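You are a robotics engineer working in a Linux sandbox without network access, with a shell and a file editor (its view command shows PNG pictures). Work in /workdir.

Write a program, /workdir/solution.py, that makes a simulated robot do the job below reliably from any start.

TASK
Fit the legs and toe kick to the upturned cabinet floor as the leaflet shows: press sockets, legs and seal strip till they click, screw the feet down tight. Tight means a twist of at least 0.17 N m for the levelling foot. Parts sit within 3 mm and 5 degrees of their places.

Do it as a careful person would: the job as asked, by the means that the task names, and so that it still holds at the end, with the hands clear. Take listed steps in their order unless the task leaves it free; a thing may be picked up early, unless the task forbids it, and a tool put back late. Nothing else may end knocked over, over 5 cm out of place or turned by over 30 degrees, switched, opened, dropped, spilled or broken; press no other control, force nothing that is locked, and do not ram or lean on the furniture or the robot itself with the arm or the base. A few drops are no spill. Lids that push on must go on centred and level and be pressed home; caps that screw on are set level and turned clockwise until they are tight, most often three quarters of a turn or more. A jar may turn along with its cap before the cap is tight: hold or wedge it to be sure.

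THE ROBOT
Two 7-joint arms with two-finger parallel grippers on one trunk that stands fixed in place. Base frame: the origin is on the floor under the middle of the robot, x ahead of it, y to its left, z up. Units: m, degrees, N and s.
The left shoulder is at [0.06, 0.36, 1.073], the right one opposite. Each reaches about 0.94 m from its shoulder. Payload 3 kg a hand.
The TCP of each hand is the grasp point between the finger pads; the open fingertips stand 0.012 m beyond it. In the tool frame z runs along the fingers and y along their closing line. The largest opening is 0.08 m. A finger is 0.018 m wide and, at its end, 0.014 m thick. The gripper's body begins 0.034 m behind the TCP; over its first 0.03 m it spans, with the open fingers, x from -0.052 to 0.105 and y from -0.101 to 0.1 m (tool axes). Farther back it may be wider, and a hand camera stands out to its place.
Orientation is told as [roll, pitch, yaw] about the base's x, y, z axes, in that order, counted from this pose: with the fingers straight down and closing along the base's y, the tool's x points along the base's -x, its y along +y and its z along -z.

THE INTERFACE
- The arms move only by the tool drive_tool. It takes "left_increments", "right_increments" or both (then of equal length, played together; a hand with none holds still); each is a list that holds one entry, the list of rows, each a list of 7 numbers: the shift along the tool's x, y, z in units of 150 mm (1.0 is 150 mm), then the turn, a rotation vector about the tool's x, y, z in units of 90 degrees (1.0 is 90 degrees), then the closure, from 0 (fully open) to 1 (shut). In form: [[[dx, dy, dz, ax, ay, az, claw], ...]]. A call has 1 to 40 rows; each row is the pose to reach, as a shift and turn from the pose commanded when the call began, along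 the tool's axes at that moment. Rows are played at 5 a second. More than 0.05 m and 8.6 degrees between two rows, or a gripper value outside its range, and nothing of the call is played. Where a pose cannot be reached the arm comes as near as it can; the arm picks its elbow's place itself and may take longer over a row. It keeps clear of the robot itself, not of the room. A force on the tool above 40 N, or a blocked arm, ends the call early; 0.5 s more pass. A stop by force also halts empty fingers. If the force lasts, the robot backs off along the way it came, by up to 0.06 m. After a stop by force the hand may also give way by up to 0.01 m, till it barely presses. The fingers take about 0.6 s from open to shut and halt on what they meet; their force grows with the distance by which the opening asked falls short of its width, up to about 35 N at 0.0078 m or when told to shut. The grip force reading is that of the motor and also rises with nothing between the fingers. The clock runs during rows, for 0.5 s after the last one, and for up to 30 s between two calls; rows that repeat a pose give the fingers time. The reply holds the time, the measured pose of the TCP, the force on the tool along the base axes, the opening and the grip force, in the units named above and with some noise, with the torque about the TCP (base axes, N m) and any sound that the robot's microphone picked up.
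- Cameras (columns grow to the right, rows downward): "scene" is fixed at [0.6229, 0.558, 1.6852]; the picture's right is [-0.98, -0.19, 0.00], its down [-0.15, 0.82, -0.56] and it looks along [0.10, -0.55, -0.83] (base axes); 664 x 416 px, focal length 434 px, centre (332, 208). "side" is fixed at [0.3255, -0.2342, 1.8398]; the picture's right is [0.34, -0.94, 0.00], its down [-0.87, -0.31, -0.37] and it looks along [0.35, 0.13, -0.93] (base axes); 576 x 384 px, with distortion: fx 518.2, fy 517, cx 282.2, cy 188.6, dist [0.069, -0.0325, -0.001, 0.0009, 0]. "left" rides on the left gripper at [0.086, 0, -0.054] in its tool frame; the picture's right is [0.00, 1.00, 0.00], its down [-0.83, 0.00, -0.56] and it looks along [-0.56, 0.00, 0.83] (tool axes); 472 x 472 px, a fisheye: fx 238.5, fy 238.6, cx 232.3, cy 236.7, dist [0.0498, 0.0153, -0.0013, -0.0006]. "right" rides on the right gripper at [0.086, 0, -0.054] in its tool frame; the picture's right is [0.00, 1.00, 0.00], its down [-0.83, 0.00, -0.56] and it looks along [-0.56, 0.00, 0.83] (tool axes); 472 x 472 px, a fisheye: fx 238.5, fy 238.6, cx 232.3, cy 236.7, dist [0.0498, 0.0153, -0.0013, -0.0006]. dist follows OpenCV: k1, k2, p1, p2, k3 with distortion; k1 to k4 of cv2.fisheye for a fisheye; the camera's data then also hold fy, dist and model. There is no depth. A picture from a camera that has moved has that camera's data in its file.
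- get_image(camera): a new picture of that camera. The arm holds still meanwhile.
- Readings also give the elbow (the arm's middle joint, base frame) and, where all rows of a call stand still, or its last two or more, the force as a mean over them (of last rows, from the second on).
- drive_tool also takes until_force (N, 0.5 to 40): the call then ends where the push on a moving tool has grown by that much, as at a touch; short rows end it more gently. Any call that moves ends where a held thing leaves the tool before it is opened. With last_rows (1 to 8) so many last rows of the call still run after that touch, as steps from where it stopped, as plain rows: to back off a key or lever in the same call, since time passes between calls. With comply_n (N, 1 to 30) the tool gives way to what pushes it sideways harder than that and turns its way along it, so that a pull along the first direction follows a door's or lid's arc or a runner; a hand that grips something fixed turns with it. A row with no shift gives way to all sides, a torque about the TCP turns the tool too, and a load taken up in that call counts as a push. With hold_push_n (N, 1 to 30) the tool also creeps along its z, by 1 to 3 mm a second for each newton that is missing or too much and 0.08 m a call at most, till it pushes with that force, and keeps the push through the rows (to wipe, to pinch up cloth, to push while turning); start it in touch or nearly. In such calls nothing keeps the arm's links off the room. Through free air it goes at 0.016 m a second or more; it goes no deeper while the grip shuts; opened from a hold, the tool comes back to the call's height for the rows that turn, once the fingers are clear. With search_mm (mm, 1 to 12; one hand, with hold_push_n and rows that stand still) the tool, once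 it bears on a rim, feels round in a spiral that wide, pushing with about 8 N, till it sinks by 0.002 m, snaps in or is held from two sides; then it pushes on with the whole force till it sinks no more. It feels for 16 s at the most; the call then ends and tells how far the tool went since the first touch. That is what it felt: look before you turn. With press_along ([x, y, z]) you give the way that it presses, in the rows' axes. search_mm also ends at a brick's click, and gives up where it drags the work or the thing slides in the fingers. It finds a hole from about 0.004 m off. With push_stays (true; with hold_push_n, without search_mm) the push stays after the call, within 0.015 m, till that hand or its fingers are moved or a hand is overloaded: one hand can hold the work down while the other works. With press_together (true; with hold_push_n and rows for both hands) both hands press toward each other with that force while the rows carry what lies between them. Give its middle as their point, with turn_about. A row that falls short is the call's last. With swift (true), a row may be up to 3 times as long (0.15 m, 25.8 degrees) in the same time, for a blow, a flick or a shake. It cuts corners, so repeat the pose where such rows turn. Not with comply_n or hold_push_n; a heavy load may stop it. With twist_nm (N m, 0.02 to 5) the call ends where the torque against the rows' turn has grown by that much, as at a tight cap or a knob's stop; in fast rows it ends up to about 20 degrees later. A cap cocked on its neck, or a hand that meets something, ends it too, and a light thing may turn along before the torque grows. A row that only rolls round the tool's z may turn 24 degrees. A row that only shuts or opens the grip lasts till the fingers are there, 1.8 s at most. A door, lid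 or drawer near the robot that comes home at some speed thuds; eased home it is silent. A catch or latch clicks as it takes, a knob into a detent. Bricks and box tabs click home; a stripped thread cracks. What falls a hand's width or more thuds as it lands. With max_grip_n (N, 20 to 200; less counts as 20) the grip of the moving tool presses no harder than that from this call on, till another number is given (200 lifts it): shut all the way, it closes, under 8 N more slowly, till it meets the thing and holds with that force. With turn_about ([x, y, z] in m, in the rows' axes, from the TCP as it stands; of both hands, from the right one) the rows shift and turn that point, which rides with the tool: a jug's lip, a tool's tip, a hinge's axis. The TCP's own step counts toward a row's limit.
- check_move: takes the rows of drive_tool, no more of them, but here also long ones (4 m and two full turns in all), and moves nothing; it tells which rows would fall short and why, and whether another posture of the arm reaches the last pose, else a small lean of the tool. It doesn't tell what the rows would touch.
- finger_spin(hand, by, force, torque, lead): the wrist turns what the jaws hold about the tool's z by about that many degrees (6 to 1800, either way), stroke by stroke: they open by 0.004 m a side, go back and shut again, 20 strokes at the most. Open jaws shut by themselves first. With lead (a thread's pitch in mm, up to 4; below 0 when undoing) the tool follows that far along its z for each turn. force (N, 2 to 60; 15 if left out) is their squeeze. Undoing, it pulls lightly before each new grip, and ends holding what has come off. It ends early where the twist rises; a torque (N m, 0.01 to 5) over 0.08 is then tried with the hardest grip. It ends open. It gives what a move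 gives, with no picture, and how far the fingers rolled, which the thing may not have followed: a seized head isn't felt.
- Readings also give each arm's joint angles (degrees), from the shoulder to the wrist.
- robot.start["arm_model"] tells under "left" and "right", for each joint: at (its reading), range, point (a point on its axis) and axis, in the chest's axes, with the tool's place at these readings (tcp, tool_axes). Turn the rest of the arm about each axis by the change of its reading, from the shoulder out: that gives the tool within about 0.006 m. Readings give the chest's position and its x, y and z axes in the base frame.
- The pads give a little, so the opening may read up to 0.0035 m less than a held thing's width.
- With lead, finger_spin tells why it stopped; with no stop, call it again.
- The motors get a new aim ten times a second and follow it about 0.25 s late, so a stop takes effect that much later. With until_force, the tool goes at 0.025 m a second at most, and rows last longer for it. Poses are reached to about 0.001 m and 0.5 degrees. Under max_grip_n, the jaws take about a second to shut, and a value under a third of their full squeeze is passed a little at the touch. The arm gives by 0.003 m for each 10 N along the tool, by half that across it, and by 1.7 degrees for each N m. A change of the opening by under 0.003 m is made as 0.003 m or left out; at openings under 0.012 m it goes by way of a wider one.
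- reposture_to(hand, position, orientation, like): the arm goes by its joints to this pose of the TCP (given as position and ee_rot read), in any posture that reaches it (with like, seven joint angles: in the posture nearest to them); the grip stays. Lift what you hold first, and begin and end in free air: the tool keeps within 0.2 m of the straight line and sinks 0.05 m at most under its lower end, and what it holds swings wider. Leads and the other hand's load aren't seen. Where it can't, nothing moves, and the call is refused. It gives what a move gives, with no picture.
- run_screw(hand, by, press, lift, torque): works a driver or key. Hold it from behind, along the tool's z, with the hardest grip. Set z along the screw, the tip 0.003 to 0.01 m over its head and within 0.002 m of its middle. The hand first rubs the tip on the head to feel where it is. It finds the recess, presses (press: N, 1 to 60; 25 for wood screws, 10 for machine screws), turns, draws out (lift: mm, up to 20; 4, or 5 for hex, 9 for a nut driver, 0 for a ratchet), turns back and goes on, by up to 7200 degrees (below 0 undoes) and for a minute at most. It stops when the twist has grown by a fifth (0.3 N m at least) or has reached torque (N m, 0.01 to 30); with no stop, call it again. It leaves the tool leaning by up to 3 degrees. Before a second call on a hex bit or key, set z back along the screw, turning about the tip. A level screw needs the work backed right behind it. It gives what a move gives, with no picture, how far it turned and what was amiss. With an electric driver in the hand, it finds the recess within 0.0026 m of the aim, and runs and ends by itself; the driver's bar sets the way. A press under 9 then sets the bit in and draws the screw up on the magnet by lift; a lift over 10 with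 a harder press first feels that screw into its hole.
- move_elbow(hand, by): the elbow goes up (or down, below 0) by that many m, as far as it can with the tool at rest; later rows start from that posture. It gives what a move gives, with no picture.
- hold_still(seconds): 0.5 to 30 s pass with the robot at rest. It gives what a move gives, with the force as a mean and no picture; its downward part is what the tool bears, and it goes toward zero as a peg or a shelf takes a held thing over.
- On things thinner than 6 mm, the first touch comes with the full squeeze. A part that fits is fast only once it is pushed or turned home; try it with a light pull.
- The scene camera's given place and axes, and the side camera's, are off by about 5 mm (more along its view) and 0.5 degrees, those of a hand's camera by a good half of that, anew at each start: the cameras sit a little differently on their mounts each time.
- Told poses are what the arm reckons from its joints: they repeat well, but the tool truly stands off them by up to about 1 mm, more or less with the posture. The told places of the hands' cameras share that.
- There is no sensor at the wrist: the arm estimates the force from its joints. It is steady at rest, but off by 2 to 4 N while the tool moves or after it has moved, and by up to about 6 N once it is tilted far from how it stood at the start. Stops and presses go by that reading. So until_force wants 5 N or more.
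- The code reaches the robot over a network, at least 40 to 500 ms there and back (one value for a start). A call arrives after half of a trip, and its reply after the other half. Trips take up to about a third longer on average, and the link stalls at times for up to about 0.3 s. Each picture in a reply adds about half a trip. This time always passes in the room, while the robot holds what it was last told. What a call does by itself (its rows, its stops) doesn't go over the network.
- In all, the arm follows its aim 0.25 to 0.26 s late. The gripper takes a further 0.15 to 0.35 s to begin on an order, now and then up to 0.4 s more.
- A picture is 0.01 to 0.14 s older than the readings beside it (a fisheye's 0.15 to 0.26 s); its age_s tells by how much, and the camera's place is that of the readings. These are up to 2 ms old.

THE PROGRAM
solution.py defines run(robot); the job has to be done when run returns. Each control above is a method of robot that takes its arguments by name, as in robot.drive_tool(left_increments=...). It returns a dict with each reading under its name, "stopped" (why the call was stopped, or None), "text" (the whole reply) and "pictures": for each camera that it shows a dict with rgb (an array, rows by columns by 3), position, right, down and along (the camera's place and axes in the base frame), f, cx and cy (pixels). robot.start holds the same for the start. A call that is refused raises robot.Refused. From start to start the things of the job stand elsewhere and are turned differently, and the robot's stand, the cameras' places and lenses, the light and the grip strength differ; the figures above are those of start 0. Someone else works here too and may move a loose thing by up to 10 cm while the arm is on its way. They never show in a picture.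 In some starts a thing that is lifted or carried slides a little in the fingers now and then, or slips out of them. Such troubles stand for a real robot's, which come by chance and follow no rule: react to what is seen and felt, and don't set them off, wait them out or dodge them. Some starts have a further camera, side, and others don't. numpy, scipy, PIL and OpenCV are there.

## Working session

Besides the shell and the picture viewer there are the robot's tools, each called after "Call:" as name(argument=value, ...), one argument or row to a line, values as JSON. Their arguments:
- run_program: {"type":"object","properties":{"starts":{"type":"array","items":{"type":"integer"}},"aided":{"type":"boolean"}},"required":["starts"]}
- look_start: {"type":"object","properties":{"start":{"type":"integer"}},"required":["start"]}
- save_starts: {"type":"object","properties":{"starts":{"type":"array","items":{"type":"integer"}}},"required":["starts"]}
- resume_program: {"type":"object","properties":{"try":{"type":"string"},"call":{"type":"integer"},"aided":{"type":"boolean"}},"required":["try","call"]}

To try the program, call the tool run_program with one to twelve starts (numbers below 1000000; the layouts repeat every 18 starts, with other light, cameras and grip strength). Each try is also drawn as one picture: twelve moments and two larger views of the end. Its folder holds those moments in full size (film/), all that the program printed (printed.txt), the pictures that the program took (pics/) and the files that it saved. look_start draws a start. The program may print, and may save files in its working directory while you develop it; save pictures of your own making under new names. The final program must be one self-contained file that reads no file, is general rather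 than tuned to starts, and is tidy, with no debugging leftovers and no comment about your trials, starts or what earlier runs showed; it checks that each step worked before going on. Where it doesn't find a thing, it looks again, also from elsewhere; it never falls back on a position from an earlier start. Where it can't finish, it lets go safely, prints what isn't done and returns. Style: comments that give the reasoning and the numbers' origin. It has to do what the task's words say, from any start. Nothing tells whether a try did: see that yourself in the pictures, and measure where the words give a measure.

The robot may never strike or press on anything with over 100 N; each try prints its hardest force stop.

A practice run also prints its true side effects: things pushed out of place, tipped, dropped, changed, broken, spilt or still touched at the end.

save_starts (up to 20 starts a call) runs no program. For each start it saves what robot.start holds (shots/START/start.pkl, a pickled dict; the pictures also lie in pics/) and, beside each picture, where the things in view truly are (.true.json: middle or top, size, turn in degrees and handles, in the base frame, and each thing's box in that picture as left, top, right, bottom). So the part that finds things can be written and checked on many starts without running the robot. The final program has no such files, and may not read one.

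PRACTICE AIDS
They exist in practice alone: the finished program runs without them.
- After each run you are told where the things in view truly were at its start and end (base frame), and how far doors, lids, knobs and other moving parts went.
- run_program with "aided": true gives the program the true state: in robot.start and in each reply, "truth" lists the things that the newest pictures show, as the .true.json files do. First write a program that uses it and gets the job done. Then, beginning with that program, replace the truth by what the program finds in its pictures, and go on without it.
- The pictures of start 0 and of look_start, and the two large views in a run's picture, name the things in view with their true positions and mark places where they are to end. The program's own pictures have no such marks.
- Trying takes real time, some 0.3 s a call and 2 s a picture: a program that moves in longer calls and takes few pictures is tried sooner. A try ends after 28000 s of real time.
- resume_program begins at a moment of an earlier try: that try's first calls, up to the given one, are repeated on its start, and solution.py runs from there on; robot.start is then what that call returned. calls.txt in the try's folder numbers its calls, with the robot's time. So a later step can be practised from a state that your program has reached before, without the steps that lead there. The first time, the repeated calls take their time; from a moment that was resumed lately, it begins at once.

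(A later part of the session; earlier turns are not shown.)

```bash
cd /workdir/dev && W=260 ./C 061_start136 790 872 | sed "s/ T \[[^]]*\]//; s/'stops so far[^}]*//; s/ F \[[^]]*\]//" | grep -v "fit \|> choose_grasp" | cut -c1-215 | tail -78
```

```text
[ 823 1951.7] . r 6 [ 791.9 -417.8 988.5] [-2.9, 2.7, 31.3] o 0.035 0.1 J [ -5 39 2 74 -5 68 -33] Ey -0.38 sw 1 {} 
[ 824 1953.8] . r 6 [ 761.2 -442.5 988.7] [-1.2, 8.9, 68.5] o 0.035 0.1 J [ -9 33 5 83 -13 66 -67] Ey -0.39 sw 3 {} 
[ 825 1955.1] . r 3 [ 756.6 -446. 988.3] [0.0, 9.8, 74.9] o 0.035 0.1 J [-10 33 6 84 -14 66 -73] Ey -0.39 sw 3 {} 
[ 826 1955.1] look 94 right 
[ 826 1955.1] < survey list 0.1s 
[ 826 1955.1] found seal strip138@[ 762.8 -395.6 729.1] 0.78
[ 826 1955.1] found 
[ 826 1955.1] < choose_grasp Grasp(right seal strip138@[ 762.8 -395.6 729.1] g2 [ 808.77 -392.24 737.66] lean [6. 0.13] yaw 1.3 cost 55) 8.9s 
[ 826 1955.1] > take Grasp(right seal strip138@[ 762.8 -395.6 729.1] g2 [ 808.77 -392.24 737.66] lean [6. 0.13] yaw 1.3 cost 55)
[ 827 1987.3] . r 6 [ 778.2 -425.9 958.7] [-1.1, 3.5, 44.1] o 0.0381 0.0 J [ -7 38 4 79 -6 64 -46] Ey -0.39 sw 2 {} 
[ 828 1989.2] . r 6 [ 803.9 -402.6 897.7] [4.5, -0.4, 7.3] o 0.0381 0.1 J [ -5 47 1 74 4 60 -14] Ey -0.38 sw 1 {} 
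[ 829 1990.8] . r 4 [ 808.9 -398.8 866.6] [5.7, 0.1, 1.4] o 0.0381 0.0 J [-5 50 1 72 6 58 -9] Ey -0.38 sw 0 {} 
[ 830 1990.8] look 95 right 
[ 831 1993.4] . r 6 [ 808.7 -397.1 781.9] [6.1, -0.1, 1.4] o 0.0381 0.1 J [ -5 59 1 70 6 52 -10] Ey -0.38 sw 1 {} 
[ 832 1995.9] . r 9 {'until_force': 7} [ 809.2 -391.8 737.4] [6.1, -0.1, 1.4] o 0.0381 0.0 J [-4 64 1 67 6 50 -9] Ey -0.38 sw 1 {} 
[ 833 1997.4] . r 2 {'max_grip_n': 200} [ 809.2 -391.8 737.6] [6.1, -0.1, 1.4] o 0.0219 46.1 J [-4 64 1 67 6 49 -9] Ey -0.38 sw 1 {} 
[ 834 1999.1] . r 5 [ 808.3 -391.9 774. ] [6.1, -0.1, 1.4] o 0.0218 46.1 J [-4 60 1 70 6 51 -9] Ey -0.38 sw 1 {} 
[ 835 1999.1] look 96 right HELD r seal strip err(tool) [0.4 0.3 0.4] tilt 138 vs 138 yaw -0
[ 835 1999.1] hold 96 seal strip moved [-0. 0.5 -0.4] 0.1 sup 0.97
[ 835 1999.1] hold 96 seal strip moved [-0. -0.7 -0.4] 0.1 sup 0.96
[ 835 1999.1] ADVANCE seal strip None
[ 835 1999.1] > hand_over right [ 640.4 -154.58 919.19] lean [66.02 0. ] yaw 179.8 Grasp(left seal strip66@[ 686.4 -146.4 918.3] g0 [ 732.39 -144.27 919.08] lean [-66.02 -0. ] yaw -179.8 cost 0)
[ 836 2001.8] . r 6 [ 779.8 -351.2 841.5] [14.0, -8.3, 31.0] o 0.0218 45.7 J [-13 48 13 83 8 52 -41] Ey -0.41 sw 10 {} 
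[ 837 2003.7] . r 6 [ 745.5 -301.8 886.4] [11.4, -26.9, 66.2] o 0.0218 46.2 J [-25 42 29 94 13 50 -80] Ey -0.44 sw 19 {} 
[ 838 2004.9] . r move_elbow {'hand': 'right', 'by': 0.3} [ 745.4 -301.8 886.2] [11.4, -26.8, 66.1] o 0.0218 45.8 J [-18 40 20 94 21 52 -84] Ey -0.41 sw 13 {} 
[ 839 2006.9] . r 6 [ 710.2 -252.7 908.7] [-13.1, -39.4, 110.6] o 0.0218 45.7 J [ -28 37 33 103 29 50 -126] Ey -0.43 sw 19 {} 
[ 840 2008.1] . r move_elbow {'hand': 'right', 'by': 0.3} [ 710. -252.4 908.6] [-13.4, -39.2, 110.8] o 0.0218 46.0 J [ -20 34 25 102 36 52 -130] Ey -0.41 sw 14 {} 
[ 841 2010.1] . r 6 [ 675.3 -204.5 938.6] [-47.4, -29.0, 156.0] o 0.0218 45.4 J [ -32 32 38 110 46 52 -173] Ey -0.43 sw 19 {} 
[ 842 2011.3] . r move_elbow {'hand': 'right', 'by': 0.3} [ 675.2 -203.4 938.6] [-47.3, -29.1, 155.9] o 0.0218 45.8 J [ -22 30 28 109 52 55 -176] Ey -0.41 sw 13 {} 
[ 843 2013.7] . r 8 [ 640.6 -154.2 922.5] [-66.0, -0.2, 180.0] o 0.0218 46.1 J [ -52 52 65 118 35 38 -208] Ey -0.53 sw 46 {'the right forearm leant on something, up to 18 N': '', 
[ 843 2013.7] PRINT Trouble: the right arm did not get there ( 8 (right hand): the arm was blocked; the commanded pose is now the measured one).
[ 843 2013.7] > back_off
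[ 844 2014.7] . r move_elbow {'hand': 'right', 'by': 0.3} [ 640.5 -154.2 922.3] [-66.0, -0.3, 180.0] o 0.0218 45.8 J [ -52 52 64 118 35 38 -208] Ey -0.53 sw 45 {} 
[ 845 2015.8] . r 3 [ 639.8 -153.3 928.1] [-66.0, -0.3, 179.9] o 0.0218 46.0 J [ -52 52 65 118 35 38 -207] Ey -0.53 sw 46 {'the right forearm leant on something, up to 11 N': '', 
[ 845 2015.8] ADVANCE seal strip None
[ 845 2015.8] > hand_over right [ 643.98 -145.73 937.89] lean [64.46 0. ] yaw 153.7 Grasp(left seal strip72@[ 686.4 -146.4 918.3] g0 [ 727.17 -153. 901.07] lean [-64.46 0. ] yaw -162.7 cost 0)
[ 846 2017.2] . r move_elbow {'hand': 'right', 'by': 0.3} [ 640. -153.1 928.8] [-66.0, -0.3, 180.0] o 0.0218 45.4 J [ -52 51 65 118 36 39 -208] Ey -0.52 sw 44 {} 
[ 847 2018.4] . r 8 [ 640.5 -153.5 939.4] [-65.8, -0.5, 179.9] o 0.0218 45.4 J [ -53 51 66 118 34 38 -206] Ey -0.53 sw 45 {'the right forearm leant on something, up to 22 N': '', }
[ 847 2018.4] PRINT Trouble: the right arm did not get there ( 3 (right hand): the arm was blocked (forearm on something outside); the commanded pose is now the measured one).
[ 847 2018.4] > back_off
[ 848 2019.4] . r move_elbow {'hand': 'right', 'by': 0.3} [ 640.6 -153. 939.4] [-65.8, -0.5, 179.9] o 0.0218 46.1 J [ -52 49 65 118 37 39 -208] Ey -0.52 sw 43 {} 
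[ 849 2020.6] . r 3 [ 640.9 -152.6 970.8] [-65.5, -0.5, 179.8] o 0.0218 45.5 J [ -55 49 70 119 34 39 -202] Ey -0.53 sw 45 {'the right forearm leant on something, up to 21 N': '', 
[ 849 2020.6] ADVANCE seal strip None
[ 849 2020.6] > lay_down right None
[ 849 2020.6] < choose_grasp Grasp(right seal strip138@[651.8 164.5 729.1] g2 [605.78 162.17 737.66] lean [-6. 0.] yaw 0.0 cost 57) 22.8s 
[ 849 2020.6] < choose_grasp None 19.6s 
[ 849 2020.6] < choose_grasp None 22.2s 
[ 849 2020.6] < choose_grasp Grasp(right seal strip138@[631.8 184.5 729.1] g2 [600.87 150.31 737.66] lean [-4.24 -4.24] yaw 45.0 cost 53) 21.8s 
[ 849 2020.6] < choose_grasp None 12.1s 
[ 849 2020.6] < choose_grasp Grasp(right seal strip138@[611.8 204.5 729.1] g2 [590.76 163.47 737.66] lean [-3. -5.2] yaw 60.0 cost 52) 23.6s 
[ 849 2020.6] < choose_grasp None 24.0s 
[ 850 2051.7] . r move_elbow {'hand': 'right', 'by': 0.3} [ 640.8 -152.5 970.5] [-65.6, -0.5, 179.9] o 0.0218 45.6 J [ -53 45 67 118 39 42 -206] Ey -0.51 sw 41 {} 
[ 851 2053.7] . r 6 [631.2 -88.9 946.3] [-51.1, 10.4, -173.2] o 0.011 46.7 J [ -46 49 69 121 14 26 -195] Ey -0.49 sw 45 {} 
[ 852 2055.0] . r move_elbow {'hand': 'right', 'by': 0.3} [630.7 -88.9 946.8] [-51.0, 9.9, -173.2] o 0.011 46.4 J [ -39 39 62 119 34 31 -208] Ey -0.45 sw 33 {} 
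[ 853 2056.9] . r 6 [615.7 5.7 902.2] [-26.7, 17.1, -154.4] o 0.0109 46.2 J [ -15 38 47 115 2 22 -189] Ey -0.36 sw 27 {} 
[ 854 2058.2] . r move_elbow {'hand': 'right', 'by': 0.3} [615.4 6.5 901.8] [-26.8, 17.1, -154.4] o 0.0109 45.8 J [ -5 33 38 114 18 23 -200] Ey -0.33 sw 20 {} 
[ 855 2060.3] . r 6 [600.3 100.4 871.7] [-4.0, 10.8, -132.5] o 0.0109 46.1 J [ 22 40 20 98 -12 35 -182] Ey -0.24 sw 13 {} 
[ 856 2062.3] . r 6 [589.8 163.5 796.9] [5.9, 0.2, -120.1] o 0.0109 46.5 J [ 35 56 14 75 -23 50 -182] Ey -0.17 sw 12 {} 
[ 857 2063.7] . r 3 [590.6 163.8 767.3] [5.9, 0.2, -120.1] o 0.0109 46.6 J [ 36 60 14 73 -24 48 -181] Ey -0.16 sw 12 {} 
[ 858 2067.1] . r 20 {'until_force': 5} [590.6 164.6 747.2] [5.9, 0.3, -120.2] o 0.0006 46.4 J [ 36 62 14 72 -24 47 -181] Ey -0.16 sw 12 {} STOP  14 (right hand): touch
[ 858 2067.1] PRINT Trouble: the seal strip slipped out of the right hand.
[ 858 2067.1] > back_off
[ 859 2068.4] . r 1 [589.9 163.8 747. ] [5.9, 0.3, -120.1] o 0.0347 0.1 J [ 36 62 14 72 -24 47 -181] Ey -0.16 sw 12 {} 
[ 860 2071.1] . r 10 {'until_force': 7} [585.9 166.9 797. ] [5.9, 0.3, -120.1] o 0.0347 0.0 J [ 35 56 15 75 -24 50 -181] Ey -0.17 sw 12 {} 
[ 860 2071.1] ADVANCE seal strip None
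[ 860 2071.1] > survey left [686.39 -86.39 738.3 ] lean [0. 0.] yaw 179.9 tuple
[ 861 2073.2] . r 6 [593.1 84.6 880.9] [4.1, 3.0, -153.5] o 0.0347 0.1 J [ 30 38 12 94 -17 48 -156] Ey -0.22 sw 8 {} 
[ 862 2075.1] . r 6 [602.8 -15.5 887. ] [1.1, 3.9, 166.8] o 0.0347 0.0 J [ 29 29 4 108 -8 42 -128] Ey -0.25 sw 2 {} 
[ 863 2077.0] . r 6 [ 611.7 -114.8 920.2] [-1.3, 2.9, 126.5] o 0.0347 0.1 J [ 27 20 -3 117 -2 42 -100] Ey -0.28 sw -1 {} 
[ 864 2078.9] . r 6 [ 621.5 -214.5 959.3] [-1.7, 0.7, 86.6] o 0.0347 0.1 J [ 24 13 -10 120 1 46 -73] Ey -0.31 sw -2 {} 
[ 865 2080.9] . r 6 [ 630.6 -314. 998.8] [-1.2, -0.2, 46.8] o 0.0347 0.0 J [ 21 9 -16 120 2 51 -44] Ey -0.34 sw -2 {} 
[ 866 2082.8] . r 6 [ 638.6 -413.4 1030.7] [-0.2, -0.3, 6.7] o 0.0347 0.1 J [ 17 8 -23 115 4 57 -15] Ey -0.36 sw -3 {} 
[ 867 2084.1] . r 3 [ 640. -429.9 1029.9] [-0.2, -0.2, 0.1] o 0.0347 0.1 J [ 16 9 -24 114 4 57 -10] Ey -0.36 sw -4 {} 
[ 868 2086.0] . l 6 [ 629. 389.4 1007.9] [0.3, 4.9, 0.1] o 0.0454 0.2 J [ 19 11 -23 114 4 61 -6] Ey 0.35 sw -4 {} 
[ 869 2088.1] . l 7 [657. 222.5 988.8] [-0.1, 9.8, 0.3] o 0.0454 0.1 J [ 26 22 -15 101 8 68 8] Ey 0.3 sw -6 {} 
[ 870 2088.1] look 97 left 
[ 871 2090.8] . l 8 [815.4 223.8 988.9] [0.0, 0.0, -0.1] o 0.0454 0.0 J [ 19 48 -16 59 12 74 5] Ey 0.29 sw -11 {} 
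[ 872 2090.8] look 98 left 
```

```bash
cd /workdir/dev; ls; wc -l src/*; ls /workdir | head -30; ls /workdir/runs 2>/dev/null | tail -5
```

```text
B
C
L
T
base0.py
base1.py
bench.py
build.sh
cal.py
cal005.pkl
cal017.pkl
cam0.py
cases.pkl
clip1.py
clip2.py
corr0_l.npy
corr0_r.npy
debug.py
drop.py
e1.py
e10.py
e11.py
e12.py
e13.py
e2.py
e3.py
e4.py
e5.py
e6.py
e7.py
e8.py
e9.py
far.py
geo.py
held_try.py
kin.py
lib.py
mont.py
probe.py
resume.sh
roll.py
src
src_044
src_045
src_050
src_053
src_059
src_060
st.py
sub.py
t1.py
t10.py
t11.py
t12.py
t13.py
t14.py
t15.py
t16.py
t17.py
t18.py
t19.py
t2.py
t20.py
t21.py
t22.py
t23.py
t24.py
t25.py
t26.py
t27.py
t28.py
t29.py
t3.py
t30.py
t31.py
t32.py
t33.py
t34.py
t35.py
t36.py
t37.py
t4.py
t40.py
t41.py
t42.py
t43.py
t44.py
t45.py
t46.py
t47.py
t48.py
t49.py
t5.py
t50.py
t51.py
t52.py
t53.py
t54.py
t55.py
t56.py
t57.py
t58.py
t6.py
t60.py
t61.py
t62.py
t63.py
t7.py
t70.py
t71.py
t72.py
t73.py
t74.py
t75.py
t76.py
t77.py
t78.py
t79.py
t8.py
t80.py
t81.py
t82.py
t83.py
t9.py
t_a.py
tp.py
tq.py
tw.py
undefined.py
    11 src/00_header.py
   212 src/10_geometry.py
   123 src/20_parts.py
   306 src/30_vision.py
   353 src/35_search.py
   250 src/40_arm.py
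   430 src/50_world.py
   605 src/60_job.py
  2290 total
__pycache__
dev
pics
runs
shots
solution.py
start0
summ.py
v
061_start134
061_start135
061_start136
061_start137
061_start138
```

```bash
cd /workdir/dev; cat src/50_world*
```

```text
# ---------------------------------------------------------------------------------------------
# What stands where, and which hand poses that leaves free. Costs count in degrees of tilt.
# ---------------------------------------------------------------------------------------------
HOVER = 0.06            # a hand comes to a part from this far back along its fingers
PLAY = 14 * MM          # the jaws open this much wider than the part
LEAST_ROOM = 3 * MM     # the arm's error and the pictures', with a millimetre to spare
STEEPEST_PUSH = 22      # the arm gives unevenly, so a more tilted hand would push sideways


@dataclasses.dataclass(eq=False)
class Grasp:
    """A plan for an arm to take a thing."""
    arm: Arm
    thing: Thing
    held: Thing             # the same in the tool frame
    opening: float          # at which the jaws come to it
    cost: float = 0.0
    square: bool = True     # else the shutting jaws will shove or turn the part

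    @property
    def pose(self):
        return self.thing.pose @ inverse(self.held.pose)

    @property
    def hover(self):
        """Where the hand has a last look at the thing: for a long one higher up, so that an end shows."""
        return self.arm.within_reach(raised(backed(self.pose, HOVER), 0.07 * (self.thing.radius > 0.1)),
                                     FULL_STRETCH)


def clearing(held):
    """The opening at which the jaws come to a part and leave it."""
    return min(held.grip.width * MM + PLAY, OPEN)


def is_upright(thing):
    return thing.pose[2, 2] > 0.95


def hand(pose, opening):
    return Thing(hand_solids(round(opening / MM)), pose)


def from_above(kind, yaw, pitch, handle=None):
    """The upright part in the tool frame, gripped by a hand that is turned so."""
    handle = kind.grips[0].handles[0] if handle is None else handle
    return kind.at(inverse(shift(np.multiply(handle, MM)) @ tool(yaw, pitch) @ shift(-PAD * Z)))


# As a rake the strip is held near one end, pointing on from the fingers; a flatter hand could not
# lay it down again.
RAKE = from_above(STRIP, 180, 33, (-110, 0, 13.5))


def handholds(thing, grip, step=None):
    """The places where the grip takes the part, how far they run, and the closing lines there."""
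    poses = [thing.pose @ spin(Z, turn) for turn in range(0, 360, step or grip.step)]
    rows = [(apply(pose, np.multiply(handle, MM)), pose[:3, :3] @ grip.run * MM,
             pose[:3, :3] @ grip.across * side)
            for pose, handle, side in itertools.product(poses, grip.handles, (1, -1))]
    _, distinct = np.unique(np.round(rows, 4) + 0.0, axis=0, return_index=True)
    return np.array(rows)[np.sort(distinct)].swapaxes(0, 1)


def level_handholds(thing, grip):
    """Those of them that a hand from above can use, with the tool's yaw and roll."""
    points, runs, lines = handholds(thing, grip)
    angles = np.c_[bearing(lines.T) - 90, np.degrees(np.arcsin(lines[:, 2].clip(-1, 1)))]
    level = abs(angles[:, 1]) < min(abs(angles[:, 1]).min() + 12, 46)
    return list(zip(points[level], runs[level], angles[level]))


def jaws_at(point, angles, offset=(0, 0, 0)):
    """The tool pose with that yaw, roll and pitch whose pads' middle is offset so from the point."""
    yaw, roll, pitch = angles
    return shift(point) @ spin(Z, yaw) @ spin(X, roll) @ spin(Y, pitch) @ DOWN @ shift(offset - PAD * Z)


def square_grasps(arm, thing, grip):
    """The ways to take a part without disturbing it."""
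    opening = clearing(thing.kind.at(thing.pose, grip))
    # The fingertips must stay off the ground, and off a socket's plate: the hand may go higher.
    floor = thing.heights()[0] + (20 * MM if thing.kind is SOCKET and is_upright(thing) else 2 * MM)
    for (point, _, (yaw, roll)), pitch in itertools.product(level_handholds(thing, grip), range(-40, 41, 5)):
        pose = jaws_at(point, (yaw, roll, pitch))
        lowest = apply(pose, FINGERTIP * Z)[2] - abs(pose[2, :2]) @ [9 * MM, opening / 2 + 14 * MM]
        lift = max(floor - lowest, 0)
        pose = raised(pose, lift)
        cost = 2 * abs(roll) + abs(pitch) + lift / MM + arm.strain(pose)
        if lift < 6 * MM and cost < np.inf:
            yield Grasp(arm, thing, thing.kind.at(inverse(pose) @ thing.pose, grip), opening, cost)


def rake_grasps(raker, arm, strip, grip):
    """The ways for one of the arms to take the seal strip as a rake."""
    if arm is raker and grip is RAKE.grip and is_upright(strip):
        for end in (0, 180):
            grasp = Grasp(arm, strip, RAKE.at(RAKE.pose @ spin(Z, end)), clearing(RAKE))
            grasp.cost = arm.strain(grasp.pose) + arm.strain(grasp.hover)
            yield grasp


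def bite(held):
    """How the shutting jaws would meet a part, from rays cast between them 4 mm apart. Returns the
    opening that clears it and a cost: for a part that they turn or shove before they hold it, and
    for one that narrows beside the pads, since it may squirt out there."""
    rays = np.stack(np.meshgrid(np.arange(-12, 13, 4), 0, np.arange(-8, 17, 4)), -1)[0] * MM
    jaws = np.array([rays + OPEN / 2 * Y, rays - OPEN / 2 * Y])
    bulge = OPEN / MM * (0.5 - held.entry(jaws, jaws[::-1]).clip(0, 1))     # toward each jaw, in mm
    # A pad covers five rays by five. The middle of these nine places is the one aimed at.
    met = np.lib.stride_tricks.sliding_window_view(bulge, (5, 5), (1, 2)).max((3, 4))
    widths, shove = met.sum(0), abs(met[0, 1, 1] - met[1, 1, 1]) / 2
    askew, narrowing = abs(widths[1, 1] - held.grip.width), (widths[1, 1] - widths).clip(0, 8).mean()
    opening = min(2 * bulge.max() * MM + 8 * MM, OPEN)
    return opening, 2 * askew + (2 + askew / 3) * shove + 20 * narrowing


def in_and_out(pose):
    """A hand comes to a pose along its fingers and leaves it upward."""
    return [backed(pose, d) for d in (0, 0.015, 0.035, HOVER)] + [raised(pose, h) for h in (0.025, 0.05)]


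def squared_up(held, opening):
    """A part as the jaws leave it when they have met it askew: centred between them and, if they
    have shut to its width, turned square."""
    points, runs, lines = handholds(held, held.grip, 1 if held.grip.step <= 15 else None)
    points = (points + np.linspace(-1, 1, 41)[:, None, None] * runs).reshape(-1, 3)
    motion = shift(-points[norm((points - PAD * Z) * [1, 0, 1]).argmin()] * Y)
    if opening / MM < held.grip.width + 2:
        motion = swing(lines[lines[:, 1].argmax()], Y, PAD * Z) @ motion
    return held.at(motion @ held.pose)


def rolled(strip, opening):
    """The ways up that the held seal strip can be. From afar it looks much the same on any side, and
    the jaws may roll it. They read 20 mm on its walls, 18 with a rim sunk in a pad, 21 to 23 aslant."""
    way = 1 if opening < 19.2 * MM else 2 if opening > 20.7 * MM else 0
    upright = strip.pose @ spin(X, bearing(-strip.pose[2, 1:3]) - 90)
    things = [STRIP.at(upright @ spin(X, roll), STRIP.grips[way])
              for roll in ((0,), (90, -90), (132, -132))[way]]

    def middle(thing):
        corners = apply(thing.pose, thing.corners)
        return (corners.max(0) + corners.min(0)) / 2

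    return [thing.at(shift(middle(strip) - middle(thing)) @ thing.pose) for thing in things]


class World:
    """What is known of the bench and the things on it."""

    def __init__(self, bench, leaflet):
        self.bench, self.leaflet = bench, leaflet
        self.clutter = np.empty((0, 3))     # points on things that are not part of the job
        self.loose = []                     # parts that lie about
        self.fitted = {}                    # (kind, station): the part, posed in the panel's frame
        self.done = set()                   # those of them that are also home and tight

    @property
    def panel(self):
        return self.bench.panel

    def assembly(self, keys=None):
        """The fitted parts where they are in the room."""
        return [part.at(self.panel @ part.pose) for key, part in self.fitted.items()
                if keys is None or key in keys]

    def fixtures(self):
        return [Thing(PANEL, self.panel), self.leaflet] + self.assembly()

    def lacking(self, kind):
        """How many parts of the kind are neither fitted nor known to lie somewhere."""
        return kind.count - [t.kind for t in self.loose + list(self.fitted.values())].count(kind)

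    def seat(self, kind, station):
        """Where the part belongs. Toe kick and strip have no station."""
        if station is not None:
            return self.panel @ shift(STATIONS[station] + kind.seat * MM * Z)
        in_front = STATIONS[2:].mean(0) - CLIP_Y * MM * X
        return self.panel @ shift(in_front + kind.seat * MM * Z) @ spin(Z, -90)

    def note_fitted(self, kind, station, proud=0.0):
        """The part is on its seat, or stands that much above it."""
        pose = inverse(self.panel) @ raised(self.seat(kind, station), proud)
        self.fitted[kind, station] = kind.at(pose)

    def guesses(self):
        """Lacking parts as they would stand had they dropped into a vacant seat."""
        return [kind.at(raised(self.seat(kind, station), kind.bears * MM)) for kind, station in STEPS
                if self.lacking(kind) and (kind, station) not in self.fitted]

    def review(self, views, without=None):
        """Measures anew the loose parts that the views show well; forgets those that are gone."""
        for thing in [thing for thing in self.loose if thing is not without]:
            others = [other for other in self.loose + self.fixtures() if other is not thing]
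            clear = [view for view in views if norm(view.eye - thing.centre) < 0.33
                     and view.shows(thing.core(), others).mean() > 0.7]
            if clear:
                measured, support = judge(clear, thing, others)
                if support > 0.5:
                    thing.pose = measured.pose
                elif not any(shade_fits(view, thing, others) for view in clear):    # else just poorly seen
                    self.loose.remove(thing)

    def cloud(self, without=None):
        """Points on everything that a hand could meet. The panel's lie 3 mm low, so that a part
        or a fingertip may come down on it; the leaflet's 3 mm near, as it is measured from afar."""
        parts = [thing for thing in self.loose + self.assembly() if thing is not without]
        return np.concatenate([self.clutter, self.leaflet.skin(8 * MM) - 3 * MM * X,
                               Thing(PANEL + CORNER_BLOCKS, raised(self.panel, -3 * MM)).skin(8 * MM)]
                              + [thing.skin(5 * MM) for thing in parts])

    def room(self, poses, opening, cloud, held=None, enough=0.012, least=LEAST_ROOM):
        """The least distance of the hand, and of what it holds, from anything, up to `enough`."""
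        solids = hand_solids(round(opening / MM))
        whole, body = Thing(solids, np.eye(4)), Thing(solids[4:], np.eye(4))
        for pose in poses:
            corners = apply(pose, body.corners)
            # One wall stands at the bench's back edge, another 0.1 m beyond its right edge.
            wall = self.bench.low[1] - 0.1
            enough = min(enough, corners[:, 2].min() - self.bench.height - 5 * MM,
                         self.bench.high[0] - corners[:, 0].max(), corners[:, 1].min() - wall)
            enough = whole.at(pose).gap(cloud, enough)
            if held:
                load = held.at(pose @ held.pose)
                enough = load.gap(cloud, min(enough, apply(load.pose, load.corners)[:, 1].min() - wall))
            if enough < least:
                break
        return enough

    def overpass(self, arm, line, cloud, room):
        """The line of poses, raised where it lacks that much room; None if the arm cannot do so.
        A part is carried no higher than need be: if it slips, it then falls least."""
        opening = arm.opening if arm.held else max(arm.opening, (1 - arm.closure) * OPEN)

        def lifted(pose, height):
            return arm.within_reach(raised(pose, height - pose[2, 3]), FULL_STRETCH)

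        def clear(pose):
            lowest = (arm.held.at(pose @ arm.held.pose) if arm.held else hand(pose, opening)).heights()[0]
            return (lowest > self.bench.height + 0.05       # even unseen, no small part is higher
                    and self.room([pose], opening, cloud, arm.held, room, room) >= room)

        needs = []
        for pose in line:
            heights = np.arange(min(line[0][2, 3], line[-1][2, 3]) if arm.held else pose[2, 3], 1.15, 0.015)
            needs.append(next((height for height in heights if clear(lifted(pose, height))), None))
            if needs[-1] is None:
                return None
        # Up in good time, and down only after the last obstacle.
        needs = maximum_filter1d(needs, 5, mode='nearest')
        heights = np.minimum(np.maximum.accumulate(needs), np.maximum.accumulate(needs[::-1])[::-1])
        way = [lifted(line[i], heights[i]) for i in (*range(0, len(line) - 1, 2), -1)]
        between = arm.path(way, pace=0.015, start=way[0])
        return way if self.room(between, opening, cloud, arm.held, room, room / 2) >= room / 2 else None

    def lifting(self, arm):
        """The way up for a part that has just been gripped. Near the bench's edge it is also drawn
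        inward, as far as there is room: if it falls, it should land on the bench."""
        cloud, start = self.cloud(), raised(arm.aim, 6 * MM)
        inward = np.r_[np.clip(self.bench.low + 0.09 - arm.load.centre[:2], 0, 0.06), 0]
        for share in (1, 0.7, 0.4):
            end = shift(share * inward + 0.03 * Z) @ start
            if (self.room(arm.path([end], 0.008, start), arm.opening, cloud, arm.held) > 5 * MM
                    and arm.strain(end) < np.inf):
                return start, end
        return start, raised(start, 0.03)

    def crowding(self, pose, opening, cloud):
        """A cost for little room on the way to the pose and from it; infinite if that is blocked."""
        room = self.room(in_and_out(pose), opening, cloud)
        return np.inf if room < LEAST_ROOM else 3 * (0.012 - room) / MM

    def hindrance(self, grasp, cloud):
        """The same for a grasp, whose hand must also clear the part itself."""
        own = hand(grasp.pose, grasp.opening).gap(grasp.thing.skin(3 * MM), 0.01)
        if own < 0.5 * MM:
            return np.inf
        return self.crowding(grasp.pose, grasp.opening, cloud)

    def awkward_grasps(self, arm, thing, grip):
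        """The best way, if any, to get a far or cramped part out of its corner: anywhere along it,
        askew, or with the edges of the pads. That leaves too much choice for a grid."""
        level, cloud, skin = level_handholds(thing, grip), self.cloud(without=thing), thing.skin(3 * MM)
        cloud = cloud[norm(cloud - thing.centre) < 0.3 + thing.radius]

        def weigh(choice):
            point, run, (yaw, roll) = level[int(choice[0] * len(level)) % len(level)]
            pose = jaws_at(point + choice[1] * run, choice[2:5] + [yaw, roll, 0], choice[5:] * MM)
            held = thing.kind.at(inverse(pose) @ thing.pose, grip)
            opening, cost = bite(held)
            fingers = hand(pose, opening)
            # What is amiss counts by the millimetre, so that the search is led to where all fits.
            amiss = [arm.stretch(pose) - FULL_STRETCH + 2 * MM,
                     thing.heights()[0] + 2 * MM - fingers.heights()[0],
                     2.5 * MM - fingers.gap(skin, 0.01)]
            amiss.append(4 * MM - self.room(in_and_out(pose), opening, cloud, None, 4 * MM)
                         if max(amiss) < 2 * MM else 0.01)
            cost += min(arm.strain(pose), 200) / 3 + norm(choice[4:] * [0.1, 1, 0, 1])
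            cost += 50 * np.maximum(amiss, 0).sum() / MM
            return Grasp(arm, thing, held, opening, cost, square=False)

        if not level or norm(thing.centre - arm.shoulder) > 0.97 + thing.radius:      # beyond all reach
            return []
        # Which hold and where along it; the hand's yaw, roll and pitch; its offset in mm. Jaws turn
        # a small part square as they shut, but not a long one.
        spans = np.array([1, 1, 35 if thing.radius < 0.1 else 8, 15, 55, 14, 10, 14])
        best = differential_evolution(lambda choice: weigh(choice).cost, np.c_[-spans, spans], seed=0,
                                      popsize=8, maxiter=100, tol=0.03, recombination=0.9, polish=False)
        return [weigh(best.x)] if best.fun < 100 else []

    def seating(self, arm, held, station, cloud=None):
        """The cost and the tool's pose for fitting the held part, and for a foot the degrees that
        it can be turned from there. Without a cloud, a quick lower bound that ignores obstacles."""
        kind, seat = held.kind, self.seat(held.kind, station)
        tilt = angle(held.pose[:3, 2], -Z)
        # A foot is hardly pushed, so its hand may lean farther.
        if tilt > (STEEPEST_PUSH if kind is not FOOT else 37) or held.grip is not kind.grips[0]:
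            return np.inf, None, 0
        tilt += 30 * (kind is STRIP and held.centre[0] > 0)     # the camera then sees neither end
        if cloud is None and not kind.period:
            return tilt, None, 0
        options = []
        for turn in range(0, -360, -(kind.period or 15)):       # clockwise
            pose = seat @ spin(Z, turn) @ inverse(held.pose)
            cost = tilt + arm.strain(pose) + arm.strain(raised(pose, 0.05))
            if cloud is not None and cost < np.inf:
                cost += self.crowding(pose, clearing(held), cloud)
            options.append((cost, pose, 0))
        if kind is FOOT:        # the longer a stroke can be, up to 270 degrees, the fewer it takes
            free = [cost < np.inf for cost, _, _ in options] * 2 + [False]
            spans = [15 * (min(free.index(False, i) - i, 19) - 1) for i in range(len(options))]
            options = [(tilt + cost / 5 + 2000 / span if span >= 30 else np.inf, pose, span)
                       for (cost, pose, _), span in zip(options, spans)]
        return min(options, key=lambda option: option[0])

    def passing(self, giver, taker, held, station, cloud):
        """The cost of handing the part over in the air, the giver's pose, and the taker's grasp."""
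        kind, best = held.kind, (np.inf, None, None)
        if held.pose[0, 2] > 0.5 and held.pose[2, 2] < 0.5:     # the giver's camera is in the way
            return best
        givers = hand(np.eye(4), clearing(held)).skin(6 * MM)
        # The taker's jaws close the same way as the giver's, or across them.
        grip = kind.grips[0]
        yaws = bearing(held.pose[1, :3]) + np.arange(0, 360, 90) if grip.step == 15 else (0, 180)
        for pitch, yaw, handle in itertools.product(sorted(range(-25, 26, 5), key=abs), yaws, grip.handles):
            taken = from_above(kind, yaw, pitch, handle)
            relative = held.pose @ inverse(taken.pose)
            lean = angle(relative[:3, 2], Z) / 2
            if (abs(pitch) + max(lean - 50, 0) > best[0] or lean > 75
                    or min(hand(backed(relative, d), clearing(taken)).gap(givers, 0.01)
                           for d in (0, 0.03, HOVER)) < 5 * MM):
                continue
            # The hands meet from left and right, leaning alike.
            across, up = unit(Z - relative[:3, 2]) * -giver.side, unit(-Z - relative[:3, 2])
            frame = np.eye(4)
            frame[:3, :3] = [np.cross(across, up), across, up]
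            for height in (0.13, 0.155, 0.18, 0.21):
                meeting = place(self.panel) + [0, 0.06 * giver.side, height]
                pose = shift(meeting - apply(frame, held.centre)) @ frame
                takes = [backed(pose @ relative, d) for d in (0, HOVER)]
                cost = giver.strain(pose) + taker.strain(takes[0]) + max(lean - 50, 0)
                if cost < best[0] and min(self.room([pose, backed(pose, HOVER)], clearing(held), cloud, held),
                                          self.room(takes, clearing(taken), cloud)) > 0.01:
                    cost += self.seating(taker, taken, station, cloud)[0]
                    if cost < best[0]:
                        best = cost, pose, Grasp(taker, kind.at(pose @ held.pose), taken, clearing(taken))
                    break
        return best

    def raking(self, arm, held, thing):
        """The tool's poses before and after a stroke with which the held strip draws a far part
        60 mm nearer, or None. The strip hangs steeply: a flat one would wedge a leg."""
        cloud, others = self.cloud(), self.cloud(without=thing)
        ground = thing.centre * [1, 1, 0] + self.bench.height * Z

        def hanging(turn, behind, slope):
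            tip = (shift(ground) @ spin(Z, bearing(ground - arm.shoulder) + turn)
                   @ shift(np.array([behind, 0, 7]) * MM) @ spin(Y, slope) @ spin(X, 180))
            ways = [tip @ shift(np.array([-134, 0, -21]) * MM) @ spin(Z, end) @ inverse(held.pose)
                    for end in (0, 180)]
            return max(ways, key=lambda pose: pose[2, 3])

        for turn, slope in itertools.product((0, 15, -15, 30, -30), range(90, 65, -4)):
            for behind in range(20, 60, 2):
                start, end = hanging(turn, behind, slope), hanging(turn, behind - 70, slope + 15)
                if held.at(start @ held.pose).gap(cloud, 0.01) > 6 * MM:
                    if (arm.strain(start) + arm.strain(end) < 40
                            and self.room([start, end], 0.02, others, held) > LEAST_ROOM):
                        return start, end
                    break
        return None

    def spots(self, kind, near):
        """Flat places to lay a part on, the nearest to a point first. Cramped ones come last, since
        a part may roll or tip. Only a socket may go on the panel, between the stations."""
        bench, cloud = self.bench, self.cloud()
        points = grid(bench.low + 0.02, bench.high - 0.02, bench.height, 0.02).reshape(-1, 3)
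        on_panel = bench.on_panel(points, -0.045) & (kind is SOCKET)
        on_panel &= norm(points[:, None, :2] - apply(self.panel, STATIONS)[:, :2]).min(1) > 0.065
        points[on_panel, 2] = self.panel[2, 3]
        standing = cloud[~bench.on_panel(cloud, 0.02) | (cloud[:, 2] > self.panel[2, 3])]
        room = cKDTree(standing[:, :2]).query(points[:, :2])[0]
        cramped = (room < 0.055) | ~bench.holds(points, 0.065) | (bench.on_panel(points, 0.065) & ~on_panel)
        cost = norm((points - near)[:, :2]) + 3 * np.maximum(0.08 - room, 0) + cramped
        return [points[i] for i in np.argsort(cost)
                if room[i] > 0.025 and (on_panel[i] or not bench.on_panel(points[i], 0.025))]

    def layings(self, arm, held, near, tipping=False):
        """Ways to set the held part down: the tool's pose, and the part as it will then lie.
        Upright is best, if the hand need not lean by over 45 degrees for that. A last resort is
        to set it down just as it hangs, to tip over."""
        kind, cloud, ways = held.kind, self.cloud(), []
        for rest in kind.rests:     # the part's symmetry leaves a choice of poses for the hand
            hold = min((spin(Z, turn) @ inverse(held.pose) for turn in range(0, 360, kind.period or 3)),
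                       key=lambda hold: (rest @ hold)[2, 2])
            ways.append((max(angle((rest @ hold)[:3, 2], -Z), 45), rest, hold))
        ways = [way[1:] for way in sorted(ways, key=lambda way: way[0]) if way[0] < 55]
        if tipping:
            ways = [(DOWN @ held.pose, inverse(held.pose))]
        for (rest, hold), spot in itertools.product(ways, self.spots(kind, near)[::2]):
            parts = [kind.resting(rest, spot, yaw) for yaw in range(0, 360, 15)]
            for laid in sorted(parts, key=lambda laid: arm.strain(laid.pose @ hold)):
                pose = laid.pose @ hold
                if (arm.strain(pose) < 20 and laid.gap(cloud, 0.01) > 2 * MM
                        and self.bench.holds(apply(laid.pose, laid.corners)).all()
                        and self.crowding(pose, min(arm.opening + PLAY, OPEN), cloud) < np.inf):
                    yield pose, laid
```

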